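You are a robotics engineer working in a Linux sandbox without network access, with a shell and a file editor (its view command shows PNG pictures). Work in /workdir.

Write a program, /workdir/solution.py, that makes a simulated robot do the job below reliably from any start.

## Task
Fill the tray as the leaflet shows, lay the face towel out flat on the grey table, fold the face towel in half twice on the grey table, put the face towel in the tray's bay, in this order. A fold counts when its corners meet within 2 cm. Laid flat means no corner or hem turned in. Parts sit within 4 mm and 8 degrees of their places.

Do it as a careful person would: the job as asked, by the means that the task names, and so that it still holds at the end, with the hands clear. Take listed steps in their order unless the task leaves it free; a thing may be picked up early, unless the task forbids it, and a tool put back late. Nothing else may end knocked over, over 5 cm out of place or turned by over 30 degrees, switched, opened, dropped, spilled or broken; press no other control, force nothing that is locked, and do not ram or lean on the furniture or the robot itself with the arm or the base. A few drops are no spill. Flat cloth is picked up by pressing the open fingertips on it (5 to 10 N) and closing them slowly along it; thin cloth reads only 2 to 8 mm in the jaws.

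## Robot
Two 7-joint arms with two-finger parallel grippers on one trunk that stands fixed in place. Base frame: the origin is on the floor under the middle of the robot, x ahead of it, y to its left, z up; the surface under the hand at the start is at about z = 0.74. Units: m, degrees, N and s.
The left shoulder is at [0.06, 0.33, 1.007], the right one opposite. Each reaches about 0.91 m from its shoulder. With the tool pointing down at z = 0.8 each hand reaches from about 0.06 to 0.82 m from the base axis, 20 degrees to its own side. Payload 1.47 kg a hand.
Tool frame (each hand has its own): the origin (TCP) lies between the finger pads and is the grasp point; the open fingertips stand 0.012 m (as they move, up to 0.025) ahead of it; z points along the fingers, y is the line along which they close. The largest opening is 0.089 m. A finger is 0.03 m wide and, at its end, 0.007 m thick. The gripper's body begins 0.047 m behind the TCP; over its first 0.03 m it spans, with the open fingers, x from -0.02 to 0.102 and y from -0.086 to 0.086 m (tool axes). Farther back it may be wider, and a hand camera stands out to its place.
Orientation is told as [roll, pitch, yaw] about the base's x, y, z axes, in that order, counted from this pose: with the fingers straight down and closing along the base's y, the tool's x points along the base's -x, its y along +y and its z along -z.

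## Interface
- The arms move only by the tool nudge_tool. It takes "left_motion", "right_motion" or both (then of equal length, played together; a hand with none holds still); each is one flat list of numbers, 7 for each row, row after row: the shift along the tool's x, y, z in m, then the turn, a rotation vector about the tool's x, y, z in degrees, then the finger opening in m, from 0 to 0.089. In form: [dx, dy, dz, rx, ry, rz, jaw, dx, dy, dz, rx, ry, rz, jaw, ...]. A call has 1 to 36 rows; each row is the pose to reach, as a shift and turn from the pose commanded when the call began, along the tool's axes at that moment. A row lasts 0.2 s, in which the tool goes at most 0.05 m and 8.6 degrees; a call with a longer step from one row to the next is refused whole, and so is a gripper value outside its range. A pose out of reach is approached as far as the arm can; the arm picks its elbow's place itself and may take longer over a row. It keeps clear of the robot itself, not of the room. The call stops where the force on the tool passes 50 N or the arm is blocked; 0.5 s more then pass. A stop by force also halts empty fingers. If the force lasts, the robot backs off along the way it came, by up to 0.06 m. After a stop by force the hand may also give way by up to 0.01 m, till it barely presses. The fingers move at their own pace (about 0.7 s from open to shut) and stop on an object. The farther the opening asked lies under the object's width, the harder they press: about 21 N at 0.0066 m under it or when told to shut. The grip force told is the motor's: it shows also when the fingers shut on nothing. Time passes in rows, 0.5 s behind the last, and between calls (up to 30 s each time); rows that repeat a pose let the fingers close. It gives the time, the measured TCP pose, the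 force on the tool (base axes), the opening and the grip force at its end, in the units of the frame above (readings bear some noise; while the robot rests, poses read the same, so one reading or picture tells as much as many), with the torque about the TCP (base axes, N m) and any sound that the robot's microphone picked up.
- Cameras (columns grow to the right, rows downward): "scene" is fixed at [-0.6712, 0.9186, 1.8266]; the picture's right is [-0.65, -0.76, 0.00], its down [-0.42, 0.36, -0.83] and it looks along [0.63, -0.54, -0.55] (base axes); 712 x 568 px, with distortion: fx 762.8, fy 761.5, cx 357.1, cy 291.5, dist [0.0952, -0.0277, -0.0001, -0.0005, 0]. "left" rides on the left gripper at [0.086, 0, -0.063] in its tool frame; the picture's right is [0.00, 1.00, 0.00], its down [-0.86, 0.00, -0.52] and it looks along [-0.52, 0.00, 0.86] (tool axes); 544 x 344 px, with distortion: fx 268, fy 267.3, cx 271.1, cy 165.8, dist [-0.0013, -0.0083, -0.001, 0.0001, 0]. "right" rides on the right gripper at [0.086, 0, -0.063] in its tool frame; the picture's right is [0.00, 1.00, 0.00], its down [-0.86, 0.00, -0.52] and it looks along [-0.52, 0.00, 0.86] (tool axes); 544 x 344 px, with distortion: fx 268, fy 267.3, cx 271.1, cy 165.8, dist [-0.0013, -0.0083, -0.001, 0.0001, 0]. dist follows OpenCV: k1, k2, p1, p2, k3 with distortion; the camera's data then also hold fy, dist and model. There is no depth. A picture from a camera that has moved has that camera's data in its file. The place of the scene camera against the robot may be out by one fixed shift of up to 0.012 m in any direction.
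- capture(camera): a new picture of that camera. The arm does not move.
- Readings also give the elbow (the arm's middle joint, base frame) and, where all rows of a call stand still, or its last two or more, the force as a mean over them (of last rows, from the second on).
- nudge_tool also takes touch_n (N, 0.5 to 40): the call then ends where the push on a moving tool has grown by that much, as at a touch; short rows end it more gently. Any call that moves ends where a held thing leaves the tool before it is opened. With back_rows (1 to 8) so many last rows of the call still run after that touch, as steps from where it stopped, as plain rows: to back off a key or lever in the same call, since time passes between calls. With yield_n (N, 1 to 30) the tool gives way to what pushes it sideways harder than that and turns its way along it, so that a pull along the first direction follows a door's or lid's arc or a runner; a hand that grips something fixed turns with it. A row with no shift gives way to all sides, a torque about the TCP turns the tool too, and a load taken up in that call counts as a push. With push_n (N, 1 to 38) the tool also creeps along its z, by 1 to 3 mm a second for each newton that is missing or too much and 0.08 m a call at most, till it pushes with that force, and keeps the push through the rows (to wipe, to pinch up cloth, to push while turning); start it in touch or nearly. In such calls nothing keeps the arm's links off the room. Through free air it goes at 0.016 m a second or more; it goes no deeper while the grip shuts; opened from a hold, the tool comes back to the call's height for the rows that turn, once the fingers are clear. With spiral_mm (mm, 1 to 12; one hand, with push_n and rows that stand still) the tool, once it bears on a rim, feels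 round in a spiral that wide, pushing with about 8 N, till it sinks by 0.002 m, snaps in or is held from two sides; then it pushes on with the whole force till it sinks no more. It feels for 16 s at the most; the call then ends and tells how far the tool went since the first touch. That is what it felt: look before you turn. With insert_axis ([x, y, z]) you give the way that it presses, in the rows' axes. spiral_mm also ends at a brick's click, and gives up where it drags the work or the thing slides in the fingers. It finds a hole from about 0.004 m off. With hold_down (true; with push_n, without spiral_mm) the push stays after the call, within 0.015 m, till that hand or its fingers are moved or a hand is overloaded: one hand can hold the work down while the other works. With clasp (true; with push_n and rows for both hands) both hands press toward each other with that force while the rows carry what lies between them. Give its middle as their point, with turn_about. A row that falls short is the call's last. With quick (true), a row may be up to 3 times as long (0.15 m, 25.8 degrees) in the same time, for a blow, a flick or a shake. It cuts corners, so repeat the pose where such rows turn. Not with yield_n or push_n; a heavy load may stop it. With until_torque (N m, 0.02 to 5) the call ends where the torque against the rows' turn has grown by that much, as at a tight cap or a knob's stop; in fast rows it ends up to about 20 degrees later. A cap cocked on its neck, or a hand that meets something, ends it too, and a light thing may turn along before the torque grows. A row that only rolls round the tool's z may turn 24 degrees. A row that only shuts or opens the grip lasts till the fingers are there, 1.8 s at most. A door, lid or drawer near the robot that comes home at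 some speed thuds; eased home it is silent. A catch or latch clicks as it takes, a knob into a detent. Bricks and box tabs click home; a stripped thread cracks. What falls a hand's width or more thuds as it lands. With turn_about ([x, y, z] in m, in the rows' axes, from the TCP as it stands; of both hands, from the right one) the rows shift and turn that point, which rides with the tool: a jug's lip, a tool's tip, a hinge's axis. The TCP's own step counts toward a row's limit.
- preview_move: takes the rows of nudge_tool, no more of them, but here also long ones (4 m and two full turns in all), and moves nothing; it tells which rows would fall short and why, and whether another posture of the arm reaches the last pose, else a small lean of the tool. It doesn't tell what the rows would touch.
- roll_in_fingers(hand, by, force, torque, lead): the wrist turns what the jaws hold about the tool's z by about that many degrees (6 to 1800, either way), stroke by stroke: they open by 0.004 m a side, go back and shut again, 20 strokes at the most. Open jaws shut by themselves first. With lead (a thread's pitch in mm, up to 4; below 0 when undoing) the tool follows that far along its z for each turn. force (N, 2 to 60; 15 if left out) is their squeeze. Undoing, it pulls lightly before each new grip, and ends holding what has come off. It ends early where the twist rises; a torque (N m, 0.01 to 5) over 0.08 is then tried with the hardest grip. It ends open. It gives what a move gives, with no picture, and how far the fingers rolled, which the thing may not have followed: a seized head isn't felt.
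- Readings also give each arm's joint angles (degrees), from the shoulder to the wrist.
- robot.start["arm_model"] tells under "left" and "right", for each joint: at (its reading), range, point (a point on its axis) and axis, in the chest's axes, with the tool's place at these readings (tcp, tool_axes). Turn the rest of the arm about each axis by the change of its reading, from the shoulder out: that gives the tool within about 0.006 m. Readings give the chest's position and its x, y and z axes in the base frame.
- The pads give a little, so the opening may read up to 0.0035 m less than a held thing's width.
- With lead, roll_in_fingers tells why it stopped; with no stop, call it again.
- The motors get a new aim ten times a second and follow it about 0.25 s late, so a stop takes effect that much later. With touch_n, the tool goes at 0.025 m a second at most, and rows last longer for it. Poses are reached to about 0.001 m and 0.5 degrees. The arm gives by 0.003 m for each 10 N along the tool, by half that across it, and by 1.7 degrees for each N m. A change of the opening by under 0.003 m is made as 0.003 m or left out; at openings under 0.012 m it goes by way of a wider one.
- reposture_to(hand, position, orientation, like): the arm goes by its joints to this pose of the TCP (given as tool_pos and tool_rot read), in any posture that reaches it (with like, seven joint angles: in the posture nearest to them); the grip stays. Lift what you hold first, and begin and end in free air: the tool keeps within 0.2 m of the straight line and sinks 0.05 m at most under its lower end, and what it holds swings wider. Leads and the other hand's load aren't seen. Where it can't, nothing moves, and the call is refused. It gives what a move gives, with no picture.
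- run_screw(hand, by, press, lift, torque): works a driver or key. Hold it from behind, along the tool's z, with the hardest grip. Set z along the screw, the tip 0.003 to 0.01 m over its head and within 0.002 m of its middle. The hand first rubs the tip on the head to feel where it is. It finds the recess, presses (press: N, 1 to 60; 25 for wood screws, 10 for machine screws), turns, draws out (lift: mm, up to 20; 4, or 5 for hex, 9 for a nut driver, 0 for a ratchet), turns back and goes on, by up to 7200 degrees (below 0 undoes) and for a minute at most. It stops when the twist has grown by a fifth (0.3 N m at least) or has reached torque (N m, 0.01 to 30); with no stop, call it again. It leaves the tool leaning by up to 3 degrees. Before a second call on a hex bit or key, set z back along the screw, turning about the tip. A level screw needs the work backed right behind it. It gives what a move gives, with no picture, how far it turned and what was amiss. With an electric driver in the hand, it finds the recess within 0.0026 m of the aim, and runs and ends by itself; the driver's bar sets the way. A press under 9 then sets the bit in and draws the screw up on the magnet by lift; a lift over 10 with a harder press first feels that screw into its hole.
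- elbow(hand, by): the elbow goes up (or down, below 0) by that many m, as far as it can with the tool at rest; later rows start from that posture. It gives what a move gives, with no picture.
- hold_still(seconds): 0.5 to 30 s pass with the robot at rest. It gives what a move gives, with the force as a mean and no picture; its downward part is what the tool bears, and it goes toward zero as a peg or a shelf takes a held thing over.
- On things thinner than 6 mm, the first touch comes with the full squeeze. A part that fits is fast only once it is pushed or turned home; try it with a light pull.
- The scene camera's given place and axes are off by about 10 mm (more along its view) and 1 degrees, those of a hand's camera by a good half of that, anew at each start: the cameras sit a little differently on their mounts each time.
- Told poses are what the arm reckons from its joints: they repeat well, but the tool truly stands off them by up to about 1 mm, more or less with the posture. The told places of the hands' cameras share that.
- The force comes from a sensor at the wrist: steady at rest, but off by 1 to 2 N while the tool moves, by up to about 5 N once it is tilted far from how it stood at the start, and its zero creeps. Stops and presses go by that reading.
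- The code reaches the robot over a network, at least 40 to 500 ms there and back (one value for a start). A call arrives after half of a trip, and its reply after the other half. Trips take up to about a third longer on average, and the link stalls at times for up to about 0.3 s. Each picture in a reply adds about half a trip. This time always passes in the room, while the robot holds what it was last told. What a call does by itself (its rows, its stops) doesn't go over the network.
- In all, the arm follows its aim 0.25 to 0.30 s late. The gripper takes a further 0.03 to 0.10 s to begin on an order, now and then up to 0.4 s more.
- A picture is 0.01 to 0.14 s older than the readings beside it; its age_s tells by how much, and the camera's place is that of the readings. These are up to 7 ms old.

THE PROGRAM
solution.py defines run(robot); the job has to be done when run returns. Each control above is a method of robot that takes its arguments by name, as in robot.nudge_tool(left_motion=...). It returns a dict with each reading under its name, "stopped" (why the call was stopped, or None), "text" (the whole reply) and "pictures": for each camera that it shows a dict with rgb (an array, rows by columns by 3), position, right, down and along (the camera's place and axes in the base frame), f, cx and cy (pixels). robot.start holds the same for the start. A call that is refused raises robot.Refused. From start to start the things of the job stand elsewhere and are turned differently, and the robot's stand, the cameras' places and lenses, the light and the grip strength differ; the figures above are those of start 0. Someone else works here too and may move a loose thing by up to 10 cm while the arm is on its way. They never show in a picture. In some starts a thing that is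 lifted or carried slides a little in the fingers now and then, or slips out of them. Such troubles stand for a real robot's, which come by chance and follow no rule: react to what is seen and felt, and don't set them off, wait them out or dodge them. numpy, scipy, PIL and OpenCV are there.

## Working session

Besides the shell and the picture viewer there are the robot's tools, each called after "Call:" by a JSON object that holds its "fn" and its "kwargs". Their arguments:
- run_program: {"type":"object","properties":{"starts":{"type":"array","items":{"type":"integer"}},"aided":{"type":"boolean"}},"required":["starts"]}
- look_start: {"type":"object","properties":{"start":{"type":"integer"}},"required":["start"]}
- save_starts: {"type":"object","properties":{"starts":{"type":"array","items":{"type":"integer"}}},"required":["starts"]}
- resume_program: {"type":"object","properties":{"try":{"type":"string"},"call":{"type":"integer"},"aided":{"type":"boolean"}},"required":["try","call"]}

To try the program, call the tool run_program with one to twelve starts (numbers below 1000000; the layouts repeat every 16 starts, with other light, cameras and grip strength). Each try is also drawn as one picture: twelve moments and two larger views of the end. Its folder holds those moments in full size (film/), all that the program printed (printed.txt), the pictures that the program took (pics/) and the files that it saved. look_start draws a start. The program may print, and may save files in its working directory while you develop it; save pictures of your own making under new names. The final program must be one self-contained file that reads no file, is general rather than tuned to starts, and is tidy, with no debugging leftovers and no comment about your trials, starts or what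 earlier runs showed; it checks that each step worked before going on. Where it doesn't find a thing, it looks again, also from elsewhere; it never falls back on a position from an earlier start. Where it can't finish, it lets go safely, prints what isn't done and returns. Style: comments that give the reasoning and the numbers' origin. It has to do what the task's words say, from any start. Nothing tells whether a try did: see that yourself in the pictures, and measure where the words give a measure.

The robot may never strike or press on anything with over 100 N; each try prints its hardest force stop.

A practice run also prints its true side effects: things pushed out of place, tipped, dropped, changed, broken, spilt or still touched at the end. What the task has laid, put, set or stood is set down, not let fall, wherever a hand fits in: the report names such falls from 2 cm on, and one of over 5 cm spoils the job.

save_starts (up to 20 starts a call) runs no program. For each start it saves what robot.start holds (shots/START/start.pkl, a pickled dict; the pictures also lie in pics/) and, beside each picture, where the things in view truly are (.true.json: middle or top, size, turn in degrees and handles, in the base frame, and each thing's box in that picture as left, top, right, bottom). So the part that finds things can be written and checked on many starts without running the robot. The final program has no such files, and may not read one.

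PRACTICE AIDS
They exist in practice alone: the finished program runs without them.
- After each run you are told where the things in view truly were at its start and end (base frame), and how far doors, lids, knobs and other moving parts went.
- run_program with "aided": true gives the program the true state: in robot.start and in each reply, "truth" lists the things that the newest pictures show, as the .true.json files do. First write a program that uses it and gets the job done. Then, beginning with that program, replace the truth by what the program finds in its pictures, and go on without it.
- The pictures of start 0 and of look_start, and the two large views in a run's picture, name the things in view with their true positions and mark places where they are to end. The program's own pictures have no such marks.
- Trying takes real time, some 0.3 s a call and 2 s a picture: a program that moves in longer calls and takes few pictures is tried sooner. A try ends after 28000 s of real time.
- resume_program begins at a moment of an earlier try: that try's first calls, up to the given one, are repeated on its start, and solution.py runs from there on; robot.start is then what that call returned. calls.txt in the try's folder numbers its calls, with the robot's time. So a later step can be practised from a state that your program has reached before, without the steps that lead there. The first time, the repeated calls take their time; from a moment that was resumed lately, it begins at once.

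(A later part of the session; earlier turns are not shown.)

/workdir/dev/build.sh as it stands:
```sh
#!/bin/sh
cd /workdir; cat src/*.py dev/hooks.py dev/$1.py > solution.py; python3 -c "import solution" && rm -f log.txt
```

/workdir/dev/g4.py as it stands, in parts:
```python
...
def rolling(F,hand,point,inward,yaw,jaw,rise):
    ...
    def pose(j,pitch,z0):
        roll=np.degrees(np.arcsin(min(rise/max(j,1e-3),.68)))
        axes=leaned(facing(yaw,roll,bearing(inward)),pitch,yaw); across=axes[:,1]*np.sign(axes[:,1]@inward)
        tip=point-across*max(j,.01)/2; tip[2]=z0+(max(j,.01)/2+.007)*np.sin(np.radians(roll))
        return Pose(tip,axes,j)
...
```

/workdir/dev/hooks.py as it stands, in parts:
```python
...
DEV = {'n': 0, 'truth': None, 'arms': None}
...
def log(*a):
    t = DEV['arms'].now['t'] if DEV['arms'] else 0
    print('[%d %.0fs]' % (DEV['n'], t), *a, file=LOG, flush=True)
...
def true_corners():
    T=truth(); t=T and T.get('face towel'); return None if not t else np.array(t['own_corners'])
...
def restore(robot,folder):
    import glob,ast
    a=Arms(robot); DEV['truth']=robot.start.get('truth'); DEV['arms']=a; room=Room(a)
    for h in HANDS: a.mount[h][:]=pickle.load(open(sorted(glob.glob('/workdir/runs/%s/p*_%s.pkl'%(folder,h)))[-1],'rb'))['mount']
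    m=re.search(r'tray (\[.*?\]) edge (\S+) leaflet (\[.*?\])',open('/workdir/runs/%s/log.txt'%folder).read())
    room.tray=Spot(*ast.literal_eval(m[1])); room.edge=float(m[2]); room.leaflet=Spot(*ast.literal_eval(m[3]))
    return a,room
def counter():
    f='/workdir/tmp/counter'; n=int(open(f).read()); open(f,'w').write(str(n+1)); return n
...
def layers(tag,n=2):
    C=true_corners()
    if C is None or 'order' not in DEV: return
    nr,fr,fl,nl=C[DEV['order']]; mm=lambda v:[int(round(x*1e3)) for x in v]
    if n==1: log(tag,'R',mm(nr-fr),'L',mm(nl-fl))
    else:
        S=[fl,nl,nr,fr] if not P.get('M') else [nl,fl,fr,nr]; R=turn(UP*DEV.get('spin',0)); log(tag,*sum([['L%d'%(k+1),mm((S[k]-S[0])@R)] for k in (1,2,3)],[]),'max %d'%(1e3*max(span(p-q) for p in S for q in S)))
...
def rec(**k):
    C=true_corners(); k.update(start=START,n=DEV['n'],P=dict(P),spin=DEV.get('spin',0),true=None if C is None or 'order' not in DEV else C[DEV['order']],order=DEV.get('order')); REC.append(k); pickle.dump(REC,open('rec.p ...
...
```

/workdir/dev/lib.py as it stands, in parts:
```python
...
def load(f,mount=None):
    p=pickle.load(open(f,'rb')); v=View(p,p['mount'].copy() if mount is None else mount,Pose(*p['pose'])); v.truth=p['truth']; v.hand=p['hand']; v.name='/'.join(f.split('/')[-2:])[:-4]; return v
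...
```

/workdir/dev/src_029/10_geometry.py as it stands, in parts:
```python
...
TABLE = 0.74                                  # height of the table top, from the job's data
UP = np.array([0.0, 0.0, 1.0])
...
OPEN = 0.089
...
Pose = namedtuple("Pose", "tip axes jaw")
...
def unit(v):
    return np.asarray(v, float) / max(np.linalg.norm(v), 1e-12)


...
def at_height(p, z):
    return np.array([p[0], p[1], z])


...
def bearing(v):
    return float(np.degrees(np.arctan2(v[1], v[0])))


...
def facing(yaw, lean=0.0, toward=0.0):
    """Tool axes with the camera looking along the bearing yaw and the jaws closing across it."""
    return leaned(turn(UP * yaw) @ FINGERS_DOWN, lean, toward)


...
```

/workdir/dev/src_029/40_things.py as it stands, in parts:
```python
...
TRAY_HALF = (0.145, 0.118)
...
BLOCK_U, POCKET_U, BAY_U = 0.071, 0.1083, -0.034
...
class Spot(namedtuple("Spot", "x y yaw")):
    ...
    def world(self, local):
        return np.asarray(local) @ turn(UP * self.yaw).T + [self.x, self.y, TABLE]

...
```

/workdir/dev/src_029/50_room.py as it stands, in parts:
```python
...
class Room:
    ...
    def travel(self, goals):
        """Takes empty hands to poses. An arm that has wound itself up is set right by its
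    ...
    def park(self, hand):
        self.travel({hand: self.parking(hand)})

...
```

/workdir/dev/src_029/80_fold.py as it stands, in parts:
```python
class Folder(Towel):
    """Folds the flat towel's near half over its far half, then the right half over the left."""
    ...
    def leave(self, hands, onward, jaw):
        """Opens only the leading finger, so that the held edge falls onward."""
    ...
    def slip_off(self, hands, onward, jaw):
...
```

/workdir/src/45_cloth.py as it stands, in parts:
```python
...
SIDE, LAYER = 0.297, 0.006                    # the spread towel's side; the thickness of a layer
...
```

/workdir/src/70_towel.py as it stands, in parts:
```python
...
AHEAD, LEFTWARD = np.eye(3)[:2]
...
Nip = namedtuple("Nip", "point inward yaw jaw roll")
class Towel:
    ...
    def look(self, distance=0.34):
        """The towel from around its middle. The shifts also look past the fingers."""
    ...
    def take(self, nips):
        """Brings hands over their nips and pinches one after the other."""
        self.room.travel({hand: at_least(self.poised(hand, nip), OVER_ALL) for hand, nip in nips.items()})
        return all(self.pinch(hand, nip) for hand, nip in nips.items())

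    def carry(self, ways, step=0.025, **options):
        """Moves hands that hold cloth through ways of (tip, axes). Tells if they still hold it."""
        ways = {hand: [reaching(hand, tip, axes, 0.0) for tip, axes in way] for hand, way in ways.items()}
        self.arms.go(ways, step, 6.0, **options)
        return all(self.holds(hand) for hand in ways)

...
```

```bash
cd /workdir; python3 - <<'E'
import pickle,glob
for s in (324,366,380):
    R=pickle.load(open('runs/030_start%d/rec.pkl'%s,'rb')); print(s,[(r['stage'],r['n'],r['order']) for r in R], R[1]['quad'].round(3).tolist())
p=pickle.load(open(sorted(glob.glob('runs/030_start224/p*_left.pkl'))[-1],'rb')); print(p['truth']['grey table'])
E
sed -n '/^def rolling/,/^    return F.holds(hand)/p' dev/g4.py > dev/rolling.txt
cat > dev/g5.py <<'E'
def TC(): return true_corners()[DEV['order']]
mm=lambda v:np.round(np.asarray(v)*1e3).astype(int).tolist()
E
cat dev/rolling.txt >> dev/g5.py; cat >> dev/g5.py <<'E'
def drag_in(F,q,v,hand='right'):
    a=F.arms; room=F.room; first,last=q[0],q[1]; inward=np.cross(UP,unit(last-first)); depth=v['depth']
    point=(first+last)/2+inward*depth; yaw=bearing(inward)+90
    if v['rolling']:
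        if not rolling(F,hand,point,inward,yaw,depth+.02,.013): return False
    elif not F.take({hand:Nip(at_height(point,TABLE+3.5*LAYER),inward,yaw,depth+.022,12.)}): return False
    layers('  pinched')
    here=a.pose(hand).tip; goal=room.tray.world([BAY_U-.005,0,0]); end=goal-LEFTWARD*(.078-depth); wall=room.tray.y+TRAY_HALF[1]
    l0,l1,l2=v['leans']; h0,h1,h2=v['highs']
    pts=[(here-inward*.01,.03,yaw,l0),(np.array([end[0]+.02,here[1]-.07,0]),.035,yaw-20,l0),(np.array([end[0]-.005,wall+.085,0]),h0,175,(l0+l1)/2),(np.array([end[0],wall+.02,0]),h1,180,l1),(np.array([end[0],wall-.04,0]),h1,180,l1),(np.array([end[0],wall-.09,0]),h2,180,l1),(end+LEFTWARD*.02,.03,180,l1),(end,.024,180,l2)]
    W=[(at_height(p,TABLE+z),facing(y,l,y-90)) for p,z,y,l in pts]
    for k,part in enumerate((W[:3],W[3:4],W[4:5],W[5:6],W[6:7],W[7:])):
        if not F.carry({hand:part},.012): return False
        layers('  at %d'%k)
    F.slip_off([hand],-LEFTWARD,.04) if l2>20 else F.leave([hand],-LEFTWARD,.055)
    layers('  STOW'); log(mm(TC()[2]-goal)); return True
V=[dict(rolling=1,depth=.04,leans=(40,0,38),highs=(.055,.055,.04)),
   dict(rolling=1,depth=.04,leans=(40,38,38),highs=(.055,.055,.04)),
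   dict(rolling=1,depth=.04,leans=(40,0,38),highs=(.06,.10,.07)),
   dict(rolling=0,depth=.042,leans=(12,-25,12),highs=(.055,.055,.04)),
   dict(rolling=0,depth=.042,leans=(12,12,12),highs=(.06,.10,.07)),
   dict(rolling=0,depth=.042,leans=(12,12,12),highs=(.055,.055,.04))]
def run(robot):
    a,room=restore(robot,'030_start324'); F=Folder(room); R=pickle.load(open('/workdir/runs/030_start324/rec.pkl','rb'))[1]; DEV['order']=R['order']; v=V[counter()]
    log(v); layers('begin'); room.park('left'); log(drag_in(F,R['quad'],v))
    print(open('log.txt').read())
E
echo 0 > tmp/counter; sh dev/build.sh g5
```

```text
324 [(1, 91, [2, 1, 0, 3]), (2, 122, [2, 1, 0, 3]), (3, 140, [2, 1, 0, 3])] [[0.473, 0.174, 0.743], [0.631, 0.173, 0.743], [0.628, 0.332, 0.743], [0.47, 0.332, 0.743]]
366 [(1, 87, [2, 1, 0, 3]), (2, 118, [2, 1, 0, 3]), (3, 133, [2, 1, 0, 3])] [[0.465, 0.186, 0.743], [0.617, 0.189, 0.743], [0.614, 0.349, 0.743], [0.463, 0.343, 0.743]]
380 [(1, 151, [3, 2, 1, 0]), (2, 185, [3, 2, 1, 0]), (3, 203, [3, 2, 1, 0])] [[0.459, 0.049, 0.743], [0.615, 0.041, 0.743], [0.616, 0.199, 0.743], [0.461, 0.202, 0.743]]
{'name': 'grey table', 'top': [0.57, 0.109, 0.74], 'size': [1.34, 0.72], 'yaw': 90.0}
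```

Call:
{"fn": "resume_program", "kwargs": {"try": "030_start324", "call": 122, "aided": true}}

```text
start 324: the program ran to its end; ended at 311 s after 15 calls; force stops 0; side effects: none; picture: runs/031_start324/film.png
truly, at the start (base frame, m): small soap dish middle [0.347, -0.463, 0.751], turned -158.0 degrees; bath foam bottle middle [0.471, -0.324, 0.782], turned 50.0 degrees; lip balm stick middle [0.635, -0.459, 0.771], turned -105.0 degrees; body oil bottle middle [0.744, -0.302, 0.776], turned 115.0 degrees; foot soak jar middle [0.396, -0.385, 0.766], turned -176.0 degrees; round guest soap middle [0.582, -0.417, 0.751], turned 75.0 degrees; face towel middle [0.489, 0.143, 0.758], its own corners [[0.453, 0.208, 0.743], [0.371, 0.123, 0.743], [0.61, 0.029, 0.743], [0.518, 0.266, 0.745]], 43% lying open; grey table top [0.62, 0.058, 0.74], turned 90.0 degrees; tray's bay top [0.411, -0.167, 0.746], turned 90.0 degrees; guest tray middle [0.445, -0.167, 0.751], turned -90.0 degrees; leaflet middle [0.783, 0.049, 0.873], turned -94.0 degrees
truly, at the end (base frame, m): small soap dish middle [0.347, -0.463, 0.751], turned -158.0 degrees; bath foam bottle middle [0.471, -0.324, 0.782], turned 50.0 degrees; lip balm stick middle [0.635, -0.459, 0.771], turned -105.0 degrees; body oil bottle middle [0.744, -0.302, 0.776], turned 115.0 degrees; foot soak jar middle [0.396, -0.385, 0.766], turned -176.0 degrees; round guest soap middle [0.582, -0.417, 0.751], turned 75.0 degrees; face towel middle [0.407, -0.149, 0.758], its own corners [[0.475, -0.066, 0.751], [0.48, -0.101, 0.77], [0.478, -0.086, 0.762], [0.477, -0.069, 0.762]], 28% lying open; grey table top [0.62, 0.058, 0.74], turned 90.0 degrees; tray's bay top [0.411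, -0.167, 0.746], turned 90.0 degrees; guest tray middle [0.445, -0.167, 0.751], turned -90.0 degrees
[0 277s] {'rolling': 1, 'depth': 0.04, 'leans': (40, 0, 38), 'highs': (0.055, 0.055, 0.04)}
[0 277s] begin L2 [1, 3, 10] L3 [3, -8, 13] L4 [4, -19, 20] max 22
[4 288s]   rolling touch 2 pitch 0 [0.8, 0.8, 2.6]
[5 291s]   rolled [0.5, 0.3, 4.4] 0.014
[6 292s]   gripped 0.0112 [1.0, 1.3, 5.4]
[6 292s]   pinched L2 [1, 3, 10] L3 [3, -8, 12] L4 [4, -22, 20] max 25
[7 292s]   pinched L2 [1, 3, 10] L3 [3, -8, 12] L4 [4, -22, 20] max 25
[8 298s]   at 0 L2 [2, 2, 10] L3 [1, -10, 11] L4 [0, -24, 19] max 26
[9 300s]   at 1 L2 [1, 2, 10] L3 [2, -11, 11] L4 [4, -24, 19] max 26
[10 301s]   at 2 L2 [2, 1, 10] L3 [3, -12, 11] L4 [5, -24, 20] max 25
[11 303s]   at 3 L2 [0, 2, 26] L3 [4, -14, 30] L4 [7, -28, 39] max 30
[12 304s]   at 4 L2 [2, -5, 6] L3 [4, -15, 1] L4 [6, -27, 7] max 27
[13 306s]   at 5 L2 [2, -4, 11] L3 [2, -21, 11] L4 [4, -36, 19] max 36
[15 311s]   STOW L2 [2, -3, 11] L3 [3, -20, 11] L4 [5, -35, 19] max 35
[15 311s] [68, 100, 11]
[15 311s] True
```

Call:
{"fn": "resume_program", "kwargs": {"try": "030_start324", "call": 122, "aided": true}}

```text
start 324: the program ran to its end; ended at 310 s after 15 calls; force stops 0; side effects: none; picture: runs/032_start324/film.png
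truly, at the start (base frame, m): small soap dish middle [0.347, -0.463, 0.751], turned -158.0 degrees; bath foam bottle middle [0.471, -0.324, 0.782], turned 50.0 degrees; lip balm stick middle [0.635, -0.459, 0.771], turned -105.0 degrees; body oil bottle middle [0.744, -0.302, 0.776], turned 115.0 degrees; foot soak jar middle [0.396, -0.385, 0.766], turned -176.0 degrees; round guest soap middle [0.582, -0.417, 0.751], turned 75.0 degrees; face towel middle [0.489, 0.143, 0.758], its own corners [[0.453, 0.208, 0.743], [0.371, 0.123, 0.743], [0.61, 0.029, 0.743], [0.518, 0.266, 0.745]], 43% lying open; grey table top [0.62, 0.058, 0.74], turned 90.0 degrees; tray's bay top [0.411, -0.167, 0.746], turned 90.0 degrees; guest tray middle [0.445, -0.167, 0.751], turned -90.0 degrees; leaflet middle [0.783, 0.049, 0.873], turned -94.0 degrees
truly, at the end (base frame, m): bath foam bottle middle [0.471, -0.324, 0.782], turned 50.0 degrees; lip balm stick middle [0.635, -0.459, 0.771], turned -105.0 degrees; body oil bottle middle [0.744, -0.302, 0.776], turned 115.0 degrees; round guest soap middle [0.582, -0.417, 0.751], turned 75.0 degrees; face towel middle [0.406, -0.149, 0.758], its own corners [[0.472, -0.064, 0.751], [0.479, -0.102, 0.77], [0.476, -0.085, 0.762], [0.473, -0.069, 0.762]], 28% lying open; grey table top [0.62, 0.058, 0.74], turned 90.0 degrees; tray's bay top [0.411, -0.167, 0.746], turned 90.0 degrees; guest tray middle [0.445, -0.167, 0.751], turned -90.0 degrees
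[0 277s] {'rolling': 1, 'depth': 0.04, 'leans': (40, 38, 38), 'highs': (0.055, 0.055, 0.04)}
[0 277s] begin L2 [1, 3, 10] L3 [3, -8, 13] L4 [4, -19, 20] max 22
[4 288s]   rolling touch 2 pitch 0 [0.2, 1.1, 2.3]
[5 291s]   rolled [0.7, 0.2, 4.9] 0.014
[6 292s]   gripped 0.0112 [1.1, 1.3, 5.5]
[6 292s]   pinched L2 [1, 3, 11] L3 [3, -9, 12] L4 [4, -21, 20] max 24
[7 292s]   pinched L2 [1, 3, 11] L3 [3, -9, 12] L4 [4, -21, 20] max 24
[8 298s]   at 0 L2 [2, 3, 11] L3 [2, -10, 12] L4 [1, -23, 20] max 26
[9 300s]   at 1 L2 [1, 2, 11] L3 [2, -10, 12] L4 [4, -24, 20] max 26
[10 301s]   at 2 L2 [1, 1, 11] L3 [4, -14, 11] L4 [6, -28, 20] max 29
[11 303s]   at 3 L2 [0, 0, 21] L3 [4, -18, 32] L4 [7, -36, 43] max 36
[12 304s]   at 4 L2 [2, -6, 5] L3 [4, -16, -2] L4 [7, -30, 3] max 30
[13 305s]   at 5 L2 [1, -5, 11] L3 [4, -22, 11] L4 [7, -38, 19] max 38
[15 310s]   STOW L2 [1, -5, 11] L3 [4, -21, 11] L4 [7, -38, 19] max 38
[15 310s] [65, 102, 11]
[15 310s] True
```

Call:
{"fn": "resume_program", "kwargs": {"try": "030_start324", "call": 122, "aided": true}}

```text
start 324: the program ran to its end; ended at 311 s after 15 calls; force stops 0; side effects: none; picture: runs/033_start324/film.png
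truly, at the start (base frame, m): small soap dish middle [0.347, -0.463, 0.751], turned -158.0 degrees; bath foam bottle middle [0.471, -0.324, 0.782], turned 50.0 degrees; lip balm stick middle [0.635, -0.459, 0.771], turned -105.0 degrees; body oil bottle middle [0.744, -0.302, 0.776], turned 115.0 degrees; foot soak jar middle [0.396, -0.385, 0.766], turned -176.0 degrees; round guest soap middle [0.582, -0.417, 0.751], turned 75.0 degrees; face towel middle [0.489, 0.143, 0.758], its own corners [[0.453, 0.208, 0.743], [0.371, 0.123, 0.743], [0.61, 0.029, 0.743], [0.518, 0.266, 0.745]], 43% lying open; grey table top [0.62, 0.058, 0.74], turned 90.0 degrees; tray's bay top [0.411, -0.167, 0.746], turned 90.0 degrees; guest tray middle [0.445, -0.167, 0.751], turned -90.0 degrees; leaflet middle [0.783, 0.049, 0.873], turned -94.0 degrees
truly, at the end (base frame, m): small soap dish middle [0.347, -0.463, 0.751], turned -158.0 degrees; bath foam bottle middle [0.471, -0.324, 0.782], turned 50.0 degrees; lip balm stick middle [0.635, -0.459, 0.771], turned -105.0 degrees; body oil bottle middle [0.744, -0.302, 0.776], turned 115.0 degrees; foot soak jar middle [0.396, -0.385, 0.766], turned -176.0 degrees; round guest soap middle [0.582, -0.417, 0.751], turned 75.0 degrees; face towel middle [0.406, -0.149, 0.758], its own corners [[0.472, -0.066, 0.751], [0.479, -0.101, 0.77], [0.476, -0.086, 0.762], [0.475, -0.067, 0.762]], 28% lying open; grey table top [0.62, 0.058, 0.74], turned 90.0 degrees; tray's bay top [0.411, -0.167, 0.746], turned 90.0 degrees; guest tray middle [0.445, -0.167, 0.751], turned -90.0 degrees
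[0 277s] {'rolling': 1, 'depth': 0.04, 'leans': (40, 0, 38), 'highs': (0.06, 0.1, 0.07)}
[0 277s] begin L2 [1, 3, 10] L3 [3, -8, 13] L4 [4, -19, 20] max 22
[4 288s]   rolling touch 2 pitch 0 [0.3, 1.3, 2.3]
[5 291s]   rolled [0.6, 0.5, 4.1] 0.014
[6 292s]   gripped 0.0112 [1.1, 1.4, 4.8]
[6 292s]   pinched L2 [1, 3, 11] L3 [3, -8, 12] L4 [5, -21, 20] max 24
[7 292s]   pinched L2 [1, 3, 11] L3 [3, -8, 12] L4 [5, -21, 20] max 24
[8 298s]   at 0 L2 [2, 2, 10] L3 [1, -11, 11] L4 [1, -24, 19] max 26
[9 300s]   at 1 L2 [2, 3, 8] L3 [2, -10, 11] L4 [4, -20, 19] max 23
[10 301s]   at 2 L2 [3, 4, 8] L3 [4, -10, 11] L4 [7, -18, 25] max 22
[11 303s]   at 3 L2 [2, -5, 8] L3 [5, -15, 1] L4 [8, -24, 3] max 25
[12 305s]   at 4 L2 [3, -4, 8] L3 [6, -15, 1] L4 [8, -27, 7] max 28
[13 307s]   at 5 L2 [3, -1, 11] L3 [4, -20, 11] L4 [6, -35, 20] max 35
[15 311s]   STOW L2 [3, -1, 11] L3 [4, -20, 11] L4 [7, -35, 19] max 35
[15 311s] [65, 100, 11]
[15 311s] True
```

```bash
cd /workdir; ls runs/033_start324/pics runs/033_start324/film | head -60; cat dev/mont.py
```

```text
runs/033_start324/film:
00_277s.png
01_277s.png
02_292s.png
03_292s.png
04_292s.png
05_292s.png
06_308s.png
07_308s.png
08_308s.png
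09_308s.png
10_311s.png
11_311s.png

runs/033_start324/pics:
153_left.json
153_left.png
161_right.json
161_right.png
import sys, cv2, numpy as np, glob, os
def mont(files,out,cols=3,scale=1.0,label=True):
    ims=[]
    for f in files:
        i=cv2.imread(f) if isinstance(f,str) else f
        if scale!=1: i=cv2.resize(i,None,fx=scale,fy=scale,interpolation=cv2.INTER_AREA if scale<1 else cv2.INTER_CUBIC)
        if label and isinstance(f,str): cv2.putText(i,'/'.join(f.split('/')[-3:]).replace('/pics','').replace('.png',''),(4,14),0,.45,(0,255,255),1)
        ims.append(i)
    h=max(i.shape[0] for i in ims); w=max(i.shape[1] for i in ims)
    rows=(len(ims)+cols-1)//cols
    M=np.zeros((rows*h,cols*w,3),np.uint8)
    for k,i in enumerate(ims): M[k//cols*h:k//cols*h+i.shape[0],k%cols*w:k%cols*w+i.shape[1]]=i
    cv2.imwrite(out,M)
if __name__=='__main__':
    mont(sys.argv[4:],sys.argv[1],int(sys.argv[2]),float(sys.argv[3]))
```

```bash
cd /workdir; python3 - <<'E'
p='dev/g5.py'; s=open(p).read()
s=s.replace("layers('  at %d'%k)","layers('  at %d'%k); log('      L1,L4 from hand',mm(TC()[2]-a.pose(hand).tip),mm(TC()[1]-a.pose(hand).tip))\n        if v.get('pics'): a.look('left'); a.look('right')")
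s=s.replace("    layers('  pinched')\n    here","    layers('  pinched'); log('      L1,L4 from hand',mm(TC()[2]-a.pose(hand).tip),mm(TC()[1]-a.pose(hand).tip))\n    if v.get('pics'): room.travel({'left':Pose(np.array([.33,.10,TABLE+.05]),facing(-40,22,-40),OPEN)})\n    here")
s=s.replace("dict(rolling=0,depth=.042,leans=(12,-25,12),highs=(.055,.055,.04))","dict(rolling=0,depth=.042,leans=(12,-25,12),highs=(.055,.055,.04))")
s=s.replace("dict(rolling=0,depth=.042,leans=(12,12,12),highs=(.055,.055,.04))]","dict(rolling=0,depth=.042,leans=(12,12,12),highs=(.055,.055,.04),pics=1)]")
s=s.replace("np.array([.33,.10,TABLE+.05]),facing(-40,22,-40)","np.array([.29,.06,TABLE+.06]),facing(-35,22,-35)")
s=s.replace("    print(open('log.txt').read())","    print(re.sub(r'(?m)^\\[.*?\\] *','',open('log.txt').read()))")
open(p,'w').write(s)
E
sh dev/build.sh g5; cat tmp/counter
```

```text
3
```

Call:
{"fn": "resume_program", "kwargs": {"try": "030_start324", "call": 122, "aided": true}}

```text
start 324: the program ran to its end; ended at 309 s after 13 calls; force stops 0; side effects: none; picture: runs/034_start324/film.png
truly, at the start (base frame, m): small soap dish middle [0.347, -0.463, 0.751], turned -158.0 degrees; bath foam bottle middle [0.471, -0.324, 0.782], turned 50.0 degrees; lip balm stick middle [0.635, -0.459, 0.771], turned -105.0 degrees; body oil bottle middle [0.744, -0.302, 0.776], turned 115.0 degrees; foot soak jar middle [0.396, -0.385, 0.766], turned -176.0 degrees; round guest soap middle [0.582, -0.417, 0.751], turned 75.0 degrees; face towel middle [0.489, 0.143, 0.758], its own corners [[0.453, 0.208, 0.743], [0.371, 0.123, 0.743], [0.61, 0.029, 0.743], [0.518, 0.266, 0.745]], 43% lying open; grey table top [0.62, 0.058, 0.74], turned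 90.0 degrees; tray's bay top [0.411, -0.167, 0.746], turned 90.0 degrees; guest tray middle [0.445, -0.167, 0.751], turned -90.0 degrees; leaflet middle [0.783, 0.049, 0.873], turned -94.0 degrees
truly, at the end (base frame, m): small soap dish middle [0.347, -0.463, 0.751], turned -158.0 degrees; bath foam bottle middle [0.471, -0.324, 0.782], turned 50.0 degrees; lip balm stick middle [0.635, -0.459, 0.771], turned -105.0 degrees; body oil bottle middle [0.744, -0.302, 0.776], turned 115.0 degrees; foot soak jar middle [0.396, -0.385, 0.766], turned -176.0 degrees; round guest soap middle [0.582, -0.417, 0.751], turned 75.0 degrees; face towel middle [0.408, -0.155, 0.758], its own corners [[0.474, -0.076, 0.751], [0.48, -0.103, 0.77], [0.479, -0.091, 0.761], [0.476, -0.078, 0.761]], 27% lying open; grey table top [0.62, 0.058, 0.74], turned 90.0 degrees; tray's bay top [0.411, -0.167, 0.746], turned 90.0 degrees; guest tray middle [0.445, -0.167, 0.751], turned -90.0 degrees
{'rolling': 0, 'depth': 0.042, 'leans': (12, -25, 12), 'highs': (0.055, 0.055, 0.04)}
begin L2 [1, 3, 10] L3 [3, -8, 13] L4 [4, -19, 20] max 22
pinch right touch 0.0104 end 0.0146 w 0.0112 corner1 [72.0, 96.0, 9.0]
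pinched L2 [1, 3, 10] L3 [3, -8, 12] L4 [4, -20, 20] max 23
L1,L4 from hand [68, 116, -11] [72, 96, 9]
at 0 L2 [2, 3, 10] L3 [2, -9, 12] L4 [2, -20, 20] max 23
L1,L4 from hand [81, 93, -45] [83, 73, -25]
at 1 L2 [1, 2, 10] L3 [3, -8, 12] L4 [5, -19, 20] max 21
L1,L4 from hand [68, 94, -51] [73, 75, -31]
at 2 L2 [2, 2, 7] L3 [4, -10, 10] L4 [6, -17, 23] max 19
L1,L4 from hand [68, 103, -49] [74, 86, -26]
at 3 L2 [2, -5, 9] L3 [6, -16, 7] L4 [8, -23, 13] max 24
L1,L4 from hand [68, 104, -6] [76, 81, 7]
at 4 L2 [1, -2, 10] L3 [5, -15, 10] L4 [6, -23, 19] max 23
L1,L4 from hand [68, 115, -20] [74, 92, -1]
at 5 L2 [2, -2, 10] L3 [4, -16, 11] L4 [5, -27, 19] max 27
L1,L4 from hand [67, 126, -13] [72, 99, 6]
STOW L2 [2, -2, 10] L3 [5, -15, 10] L4 [6, -27, 19] max 27
[67, 90, 11]
True
```

Call:
{"fn": "resume_program", "kwargs": {"try": "030_start324", "call": 122, "aided": true}}

```text
start 324: the program ran to its end; ended at 309 s after 13 calls; force stops 0; side effects: none; picture: runs/035_start324/film.png
truly, at the start (base frame, m): small soap dish middle [0.347, -0.463, 0.751], turned -158.0 degrees; bath foam bottle middle [0.471, -0.324, 0.782], turned 50.0 degrees; lip balm stick middle [0.635, -0.459, 0.771], turned -105.0 degrees; body oil bottle middle [0.744, -0.302, 0.776], turned 115.0 degrees; foot soak jar middle [0.396, -0.385, 0.766], turned -176.0 degrees; round guest soap middle [0.582, -0.417, 0.751], turned 75.0 degrees; face towel middle [0.489, 0.143, 0.758], its own corners [[0.453, 0.208, 0.743], [0.371, 0.123, 0.743], [0.61, 0.029, 0.743], [0.518, 0.266, 0.745]], 43% lying open; grey table top [0.62, 0.058, 0.74], turned 90.0 degrees; tray's bay top [0.411, -0.167, 0.746], turned 90.0 degrees; guest tray middle [0.445, -0.167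, 0.751], turned -90.0 degrees; leaflet middle [0.783, 0.049, 0.873], turned -94.0 degrees
truly, at the end (base frame, m): small soap dish middle [0.347, -0.463, 0.751], turned -158.0 degrees; bath foam bottle middle [0.471, -0.324, 0.782], turned 50.0 degrees; lip balm stick middle [0.635, -0.459, 0.771], turned -105.0 degrees; body oil bottle middle [0.744, -0.302, 0.776], turned 115.0 degrees; foot soak jar middle [0.396, -0.385, 0.766], turned -176.0 degrees; round guest soap middle [0.582, -0.417, 0.751], turned 75.0 degrees; face towel middle [0.403, -0.15, 0.758], its own corners [[0.465, -0.063, 0.751], [0.475, -0.099, 0.77], [0.47, -0.083, 0.762], [0.466, -0.068, 0.761]], 28% lying open; grey table top [0.62, 0.058, 0.74], turned 90.0 degrees; tray's bay top [0.411, -0.167, 0.746], turned 90.0 degrees; guest tray middle [0.445, -0.167, 0.751], turned -90.0 degrees
{'rolling': 0, 'depth': 0.042, 'leans': (12, 12, 12), 'highs': (0.06, 0.1, 0.07)}
begin L2 [1, 3, 10] L3 [3, -8, 13] L4 [4, -19, 20] max 22
pinch right touch 0.0106 end 0.0141 w 0.0116 corner1 [71.0, 97.0, 10.0]
pinched L2 [1, 3, 10] L3 [3, -8, 12] L4 [4, -20, 20] max 23
L1,L4 from hand [67, 117, -10] [71, 97, 10]
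at 0 L2 [2, 3, 10] L3 [2, -9, 12] L4 [3, -20, 20] max 23
L1,L4 from hand [74, 101, -52] [77, 81, -32]
at 1 L2 [2, 4, 8] L3 [4, -7, 11] L4 [6, -15, 19] max 19
L1,L4 from hand [59, 77, -96] [65, 62, -77]
at 2 L2 [2, 1, 7] L3 [5, -11, 10] L4 [7, -19, 23] max 20
L1,L4 from hand [59, 91, -95] [66, 72, -72]
at 3 L2 [1, -8, 7] L3 [6, -18, 2] L4 [9, -28, 4] max 29
L1,L4 from hand [60, 97, -33] [69, 69, -29]
at 4 L2 [3, -5, 5] L3 [6, -14, -2] L4 [10, -26, 4] max 27
L1,L4 from hand [58, 126, -2] [68, 100, 2]
at 5 L2 [2, -4, 10] L3 [6, -20, 11] L4 [9, -34, 19] max 35
L1,L4 from hand [56, 137, -14] [65, 103, 5]
STOW L2 [1, -5, 10] L3 [5, -20, 11] L4 [10, -36, 19] max 37
[58, 103, 11]
True
```

Call:
{"fn": "resume_program", "kwargs": {"try": "030_start324", "call": 122, "aided": true}}

```text
start 324: the program ran to its end; ended at 332 s after 30 calls; force stops 0; side effects: none; picture: runs/036_start324/film.png
truly, at the start (base frame, m): small soap dish middle [0.347, -0.463, 0.751], turned -158.0 degrees; bath foam bottle middle [0.471, -0.324, 0.782], turned 50.0 degrees; lip balm stick middle [0.635, -0.459, 0.771], turned -105.0 degrees; body oil bottle middle [0.744, -0.302, 0.776], turned 115.0 degrees; foot soak jar middle [0.396, -0.385, 0.766], turned -176.0 degrees; round guest soap middle [0.582, -0.417, 0.751], turned 75.0 degrees; face towel middle [0.489, 0.143, 0.758], its own corners [[0.453, 0.208, 0.743], [0.371, 0.123, 0.743], [0.61, 0.029, 0.743], [0.518, 0.266, 0.745]], 43% lying open; grey table top [0.62, 0.058, 0.74], turned 90.0 degrees; tray's bay top [0.411, -0.167, 0.746], turned 90.0 degrees; guest tray middle [0.445, -0.167, 0.751], turned -90.0 degrees; leaflet middle [0.783, 0.049, 0.873], turned -94.0 degrees
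truly, at the end (base frame, m): small soap dish middle [0.347, -0.463, 0.751], turned -158.0 degrees; bath foam bottle middle [0.471, -0.324, 0.782], turned 50.0 degrees; lip balm stick middle [0.635, -0.459, 0.771], turned -105.0 degrees; body oil bottle middle [0.744, -0.302, 0.776], turned 115.0 degrees; foot soak jar middle [0.396, -0.385, 0.766], turned -176.0 degrees; round guest soap middle [0.582, -0.417, 0.751], turned 75.0 degrees; face towel middle [0.404, -0.15, 0.758], its own corners [[0.467, -0.064, 0.751], [0.476, -0.098, 0.77], [0.471, -0.083, 0.762], [0.468, -0.068, 0.761]], 28% lying open; tray's bay top [0.411, -0.167, 0.746], turned 90.0 degrees; guest tray middle [0.445, -0.167, 0.751], turned -90.0 degrees
{'rolling': 0, 'depth': 0.042, 'leans': (12, 12, 12), 'highs': (0.055, 0.055, 0.04), 'pics': 1}
begin L2 [1, 3, 10] L3 [3, -8, 13] L4 [4, -19, 20] max 22
pinch right touch 0.0106 end 0.0141 w 0.0116 corner1 [71.0, 97.0, 10.0]
pinched L2 [1, 3, 10] L3 [3, -8, 12] L4 [4, -20, 20] max 23
L1,L4 from hand [67, 117, -10] [71, 97, 10]
TEXT left hand out of reach, approached as far as the arm can: row 13 (row 13: joint 1, 7 at its end (1 is at the shoulder); short by 0.005 m and 3.0 degrees) [174.8, 62.6, -126.3, 167.7, 56.9, 51.2, -175.7]
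UNWIND left [174.8, 62.6, -126.3, 167.7, 56.9, 51.2, -175.7]
unwound left [38.8, -19.5, 9.2, 122.4, 3.1, 76.9, -3.0]
at 0 L2 [1, 3, 10] L3 [2, -9, 12] L4 [2, -20, 20] max 23
L1,L4 from hand [77, 103, -46] [79, 83, -26]
at 1 L2 [1, 3, 10] L3 [3, -8, 12] L4 [5, -19, 20] max 22
L1,L4 from hand [62, 109, -51] [67, 90, -31]
at 2 L2 [1, 0, 10] L3 [3, -12, 11] L4 [6, -23, 19] max 23
L1,L4 from hand [62, 120, -51] [68, 97, -32]
at 3 L2 [0, 1, 27] L3 [5, -14, 30] L4 [9, -28, 41] max 30
L1,L4 from hand [62, 117, -34] [71, 89, 7]
at 4 L2 [2, -5, 4] L3 [5, -14, -1] L4 [8, -25, 4] max 26
L1,L4 from hand [60, 127, -1] [68, 102, 3]
at 5 L2 [0, -5, 10] L3 [4, -19, 11] L4 [7, -33, 19] max 33
L1,L4 from hand [59, 137, -14] [66, 104, 5]
STOW L2 [1, -4, 10] L3 [4, -19, 11] L4 [9, -34, 19] max 35
[60, 102, 11]
True
```

```bash
cd /workdir; python3 dev/mont.py tmp/m.png 3 0.95 $(ls runs/036_start324/pics/*_left.png | tail -6) $(ls runs/036_start324/pics/*_right.png | tail -6)
```

```text
(no output)
```

View /workdir/tmp/m.png

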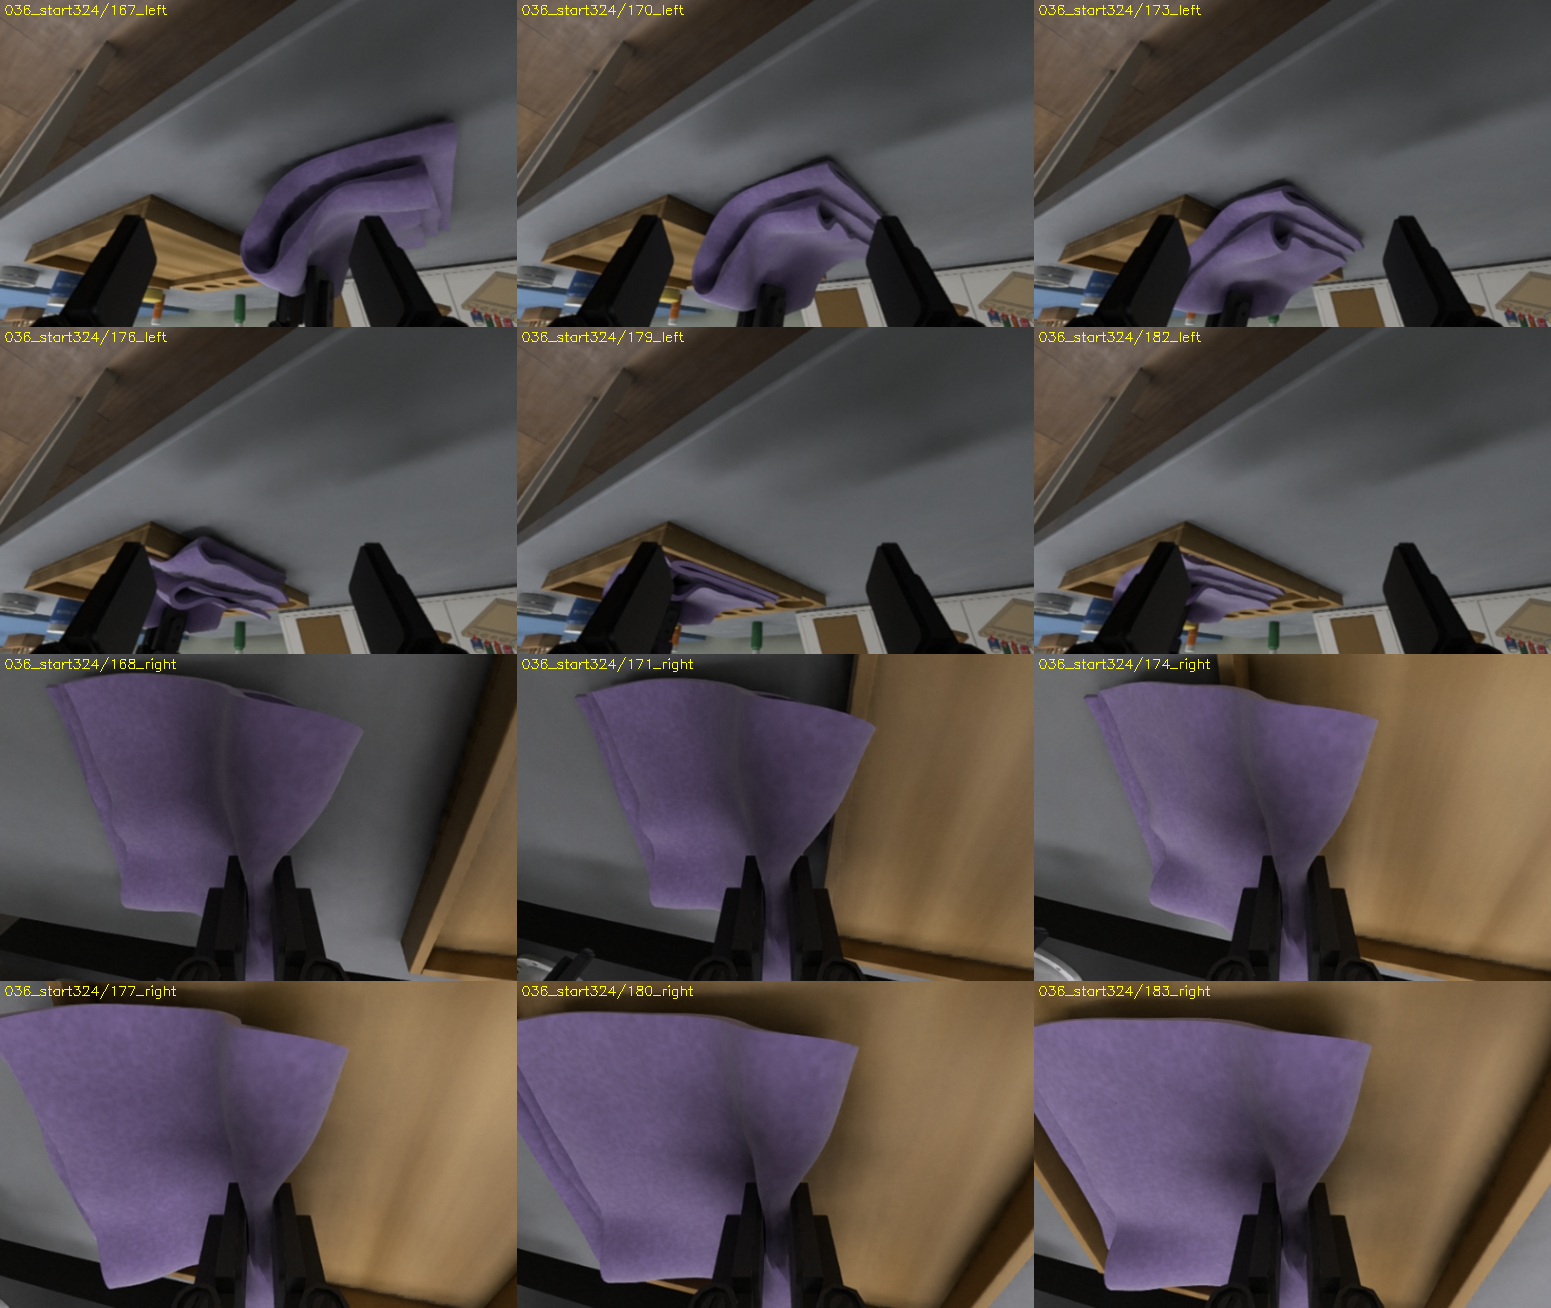

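```bash
cd /workdir; python3 - <<'E'
p='dev/g5.py'; s=open(p).read()
a=s.index('def drag_in'); b=s.index('def run')
s=s[:a]+'''def drag_in(F,q,v,hand='left'):
    a=F.arms; room=F.room; first,last=q[0],q[1]; inward=np.cross(UP,unit(last-first)); depth=v['depth']
    point=(first+last)/2+inward*depth; yaw=bearing(inward)+90
    if not F.take({hand:Nip(at_height(point,TABLE+3.5*LAYER),inward,yaw,depth+.022,12.)}): return False
    layers('  pinched')
    here=a.pose(hand).tip; goal=room.tray.world([BAY_U-.005,0,0]); end=goal-LEFTWARD*(.088-depth); wall=room.tray.y+TRAY_HALF[1]
    l=v['lean']; h=v['high']
    pts=[(here-inward*.01,.03,yaw,l/2),(np.array([end[0]+.02,here[1]-.07,0]),.035,yaw-20,l),(np.array([end[0]-.005,wall+.085,0]),h,175,l),(np.array([end[0],wall-.04,0]),h,180,l),(np.array([end[0],wall-.09,0]),h-.012,180,l),(end,.03,180,l),(end+LEFTWARD*.01,.024,180,0)]
    W=[(at_height(p,TABLE+z),facing(y,l,y-90)) for p,z,y,l in pts]
    for k,part in enumerate((W[:3],W[3:6],W[6:])):
        if not F.carry({hand:part},.012): return False
        layers('  at %d'%k)
    F.leave([hand],-LEFTWARD,.055)
    layers('  STOW'); log(mm(TC()[2]-goal)); return True
V=[dict(depth=.042,lean=-25,high=.055),dict(depth=.042,lean=-40,high=.055),dict(depth=.042,lean=-33,high=.045),dict(depth=.034,lean=-33,high=.055)]
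'''+s[b:].replace("room.park('left'); ","")
open(p,'w').write(s)
E
sh dev/build.sh g5; echo 0 > tmp/counter
```

```text
(no output)
```

Call:
{"fn": "resume_program", "kwargs": {"try": "030_start324", "call": 122, "aided": true}}

```text
start 324: the program ran to its end; ended at 301 s after 9 calls; force stops 0; side effects: none; picture: runs/037_start324/film.png
truly, at the start (base frame, m): small soap dish middle [0.347, -0.463, 0.751], turned -158.0 degrees; bath foam bottle middle [0.471, -0.324, 0.782], turned 50.0 degrees; lip balm stick middle [0.635, -0.459, 0.771], turned -105.0 degrees; body oil bottle middle [0.744, -0.302, 0.776], turned 115.0 degrees; foot soak jar middle [0.396, -0.385, 0.766], turned -176.0 degrees; round guest soap middle [0.582, -0.417, 0.751], turned 75.0 degrees; face towel middle [0.489, 0.143, 0.758], its own corners [[0.453, 0.208, 0.743], [0.371, 0.123, 0.743], [0.61, 0.029, 0.743], [0.518, 0.266, 0.745]], 43% lying open; grey table top [0.62, 0.058, 0.74], turned 90.0 degrees; tray's bay top [0.411, -0.167, 0.746], turned 90.0 degrees; guest tray middle [0.445, -0.167, 0.751], turned -90.0 degrees; leaflet middle [0.783, 0.049, 0.873], turned -94.0 degrees
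truly, at the end (base frame, m): small soap dish middle [0.347, -0.463, 0.751], turned -158.0 degrees; bath foam bottle middle [0.471, -0.324, 0.782], turned 50.0 degrees; lip balm stick middle [0.635, -0.459, 0.771], turned -105.0 degrees; body oil bottle middle [0.744, -0.302, 0.776], turned 115.0 degrees; foot soak jar middle [0.396, -0.385, 0.766], turned -176.0 degrees; round guest soap middle [0.582, -0.417, 0.751], turned 75.0 degrees; face towel middle [0.406, -0.171, 0.758], its own corners [[0.473, -0.095, 0.751], [0.481, -0.117, 0.77], [0.479, -0.108, 0.761], [0.475, -0.096, 0.761]], 27% lying open; grey table top [0.62, 0.058, 0.74], turned 90.0 degrees; tray's bay top [0.411, -0.167, 0.746], turned 90.0 degrees; guest tray middle [0.445, -0.167, 0.751], turned -90.0 degrees
{'depth': 0.042, 'lean': -25, 'high': 0.055}
begin L2 [1, 3, 10] L3 [3, -8, 13] L4 [4, -19, 20] max 22
pinch left touch 0.0081 end 0.0118 w 0.0120 corner1 [70.0, 97.0, 12.0]
pinched L2 [1, 3, 10] L3 [3, -8, 12] L4 [4, -21, 20] max 24
at 0 L2 [2, 3, 10] L3 [2, -8, 12] L4 [3, -17, 20] max 20
at 1 L2 [2, -2, 10] L3 [6, -14, 10] L4 [7, -23, 19] max 24
at 2 L2 [2, -1, 10] L3 [6, -13, 10] L4 [7, -21, 19] max 22
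STOW L2 [2, -1, 10] L3 [6, -13, 10] L4 [8, -22, 19] max 23
[66, 71, 11]
True
```

Call:
{"fn": "resume_program", "kwargs": {"try": "030_start324", "call": 122, "aided": true}}

```text
start 324: the program ran to its end; ended at 303 s after 9 calls; force stops 0; side effects: none; picture: runs/038_start324/film.png
truly, at the start (base frame, m): small soap dish middle [0.347, -0.463, 0.751], turned -158.0 degrees; bath foam bottle middle [0.471, -0.324, 0.782], turned 50.0 degrees; lip balm stick middle [0.635, -0.459, 0.771], turned -105.0 degrees; body oil bottle middle [0.744, -0.302, 0.776], turned 115.0 degrees; foot soak jar middle [0.396, -0.385, 0.766], turned -176.0 degrees; round guest soap middle [0.582, -0.417, 0.751], turned 75.0 degrees; face towel middle [0.489, 0.143, 0.758], its own corners [[0.453, 0.208, 0.743], [0.371, 0.123, 0.743], [0.61, 0.029, 0.743], [0.518, 0.266, 0.745]], 43% lying open; grey table top [0.62, 0.058, 0.74], turned 90.0 degrees; tray's bay top [0.411, -0.167, 0.746], turned 90.0 degrees; guest tray middle [0.445, -0.167, 0.751], turned -90.0 degrees; leaflet middle [0.783, 0.049, 0.873], turned -94.0 degrees
truly, at the end (base frame, m): small soap dish middle [0.347, -0.463, 0.751], turned -158.0 degrees; bath foam bottle middle [0.471, -0.324, 0.782], turned 50.0 degrees; lip balm stick middle [0.635, -0.459, 0.771], turned -105.0 degrees; body oil bottle middle [0.744, -0.302, 0.776], turned 115.0 degrees; foot soak jar middle [0.396, -0.385, 0.766], turned -176.0 degrees; round guest soap middle [0.582, -0.417, 0.751], turned 75.0 degrees; face towel middle [0.407, -0.175, 0.759], its own corners [[0.476, -0.102, 0.75], [0.483, -0.12, 0.77], [0.482, -0.113, 0.761], [0.478, -0.103, 0.76]], 27% lying open; grey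 table top [0.62, 0.058, 0.74], turned 90.0 degrees; tray's bay top [0.411, -0.167, 0.746], turned 90.0 degrees; guest tray middle [0.445, -0.167, 0.751], turned -90.0 degrees
{'depth': 0.042, 'lean': -40, 'high': 0.055}
begin L2 [1, 3, 10] L3 [3, -8, 13] L4 [4, -19, 20] max 22
pinch left touch 0.0080 end 0.0124 w 0.0112 corner1 [71.0, 95.0, 12.0]
pinched L2 [1, 3, 10] L3 [2, -8, 12] L4 [4, -21, 20] max 24
at 0 L2 [2, 2, 10] L3 [2, -9, 12] L4 [2, -17, 19] max 19
at 1 L2 [2, -1, 11] L3 [6, -12, 11] L4 [7, -19, 20] max 20
at 2 L2 [2, -1, 10] L3 [6, -12, 11] L4 [7, -18, 20] max 19
STOW L2 [2, -1, 10] L3 [6, -11, 11] L4 [7, -18, 20] max 19
[69, 64, 10]
True
```

Call:
{"fn": "resume_program", "kwargs": {"try": "030_start324", "call": 122, "aided": true}}

```text
start 324: the program ran to its end; ended at 302 s after 9 calls; force stops 0; side effects: none; picture: runs/039_start324/film.png
truly, at the start (base frame, m): small soap dish middle [0.347, -0.463, 0.751], turned -158.0 degrees; bath foam bottle middle [0.471, -0.324, 0.782], turned 50.0 degrees; lip balm stick middle [0.635, -0.459, 0.771], turned -105.0 degrees; body oil bottle middle [0.744, -0.302, 0.776], turned 115.0 degrees; foot soak jar middle [0.396, -0.385, 0.766], turned -176.0 degrees; round guest soap middle [0.582, -0.417, 0.751], turned 75.0 degrees; face towel middle [0.489, 0.143, 0.758], its own corners [[0.453, 0.208, 0.743], [0.371, 0.123, 0.743], [0.61, 0.029, 0.743], [0.518, 0.266, 0.745]], 43% lying open; grey table top [0.62, 0.058, 0.74], turned 90.0 degrees; tray's bay top [0.411, -0.167, 0.746], turned 90.0 degrees; guest tray middle [0.445, -0.167, 0.751], turned -90.0 degrees; leaflet middle [0.783, 0.049, 0.873], turned -94.0 degrees
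truly, at the end (base frame, m): small soap dish middle [0.347, -0.463, 0.751], turned -158.0 degrees; bath foam bottle middle [0.471, -0.324, 0.782], turned 50.0 degrees; lip balm stick middle [0.635, -0.459, 0.771], turned -105.0 degrees; body oil bottle middle [0.744, -0.302, 0.776], turned 115.0 degrees; foot soak jar middle [0.396, -0.385, 0.766], turned -176.0 degrees; round guest soap middle [0.582, -0.417, 0.751], turned 75.0 degrees; face towel middle [0.407, -0.174, 0.759], its own corners [[0.476, -0.1, 0.751], [0.482, -0.118, 0.77], [0.482, -0.114, 0.761], [0.478, -0.101, 0.76]], 27% lying open; grey table top [0.62, 0.058, 0.74], turned 90.0 degrees; tray's bay top [0.411, -0.167, 0.746], turned 90.0 degrees; guest tray middle [0.445, -0.167, 0.751], turned -90.0 degrees
{'depth': 0.042, 'lean': -33, 'high': 0.045}
begin L2 [1, 3, 10] L3 [3, -8, 13] L4 [4, -19, 20] max 22
pinch left touch 0.0080 end 0.0124 w 0.0112 corner1 [71.0, 95.0, 12.0]
pinched L2 [1, 3, 10] L3 [2, -8, 12] L4 [4, -21, 20] max 24
at 0 L2 [1, 3, 10] L3 [1, -8, 12] L4 [0, -18, 19] max 21
at 1 L2 [2, -2, 9] L3 [6, -14, 10] L4 [5, -18, 19] max 18
at 2 L2 [2, -1, 9] L3 [6, -14, 10] L4 [5, -17, 19] max 17
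STOW L2 [2, -1, 9] L3 [6, -14, 10] L4 [6, -18, 19] max 18
[69, 66, 11]
True
```

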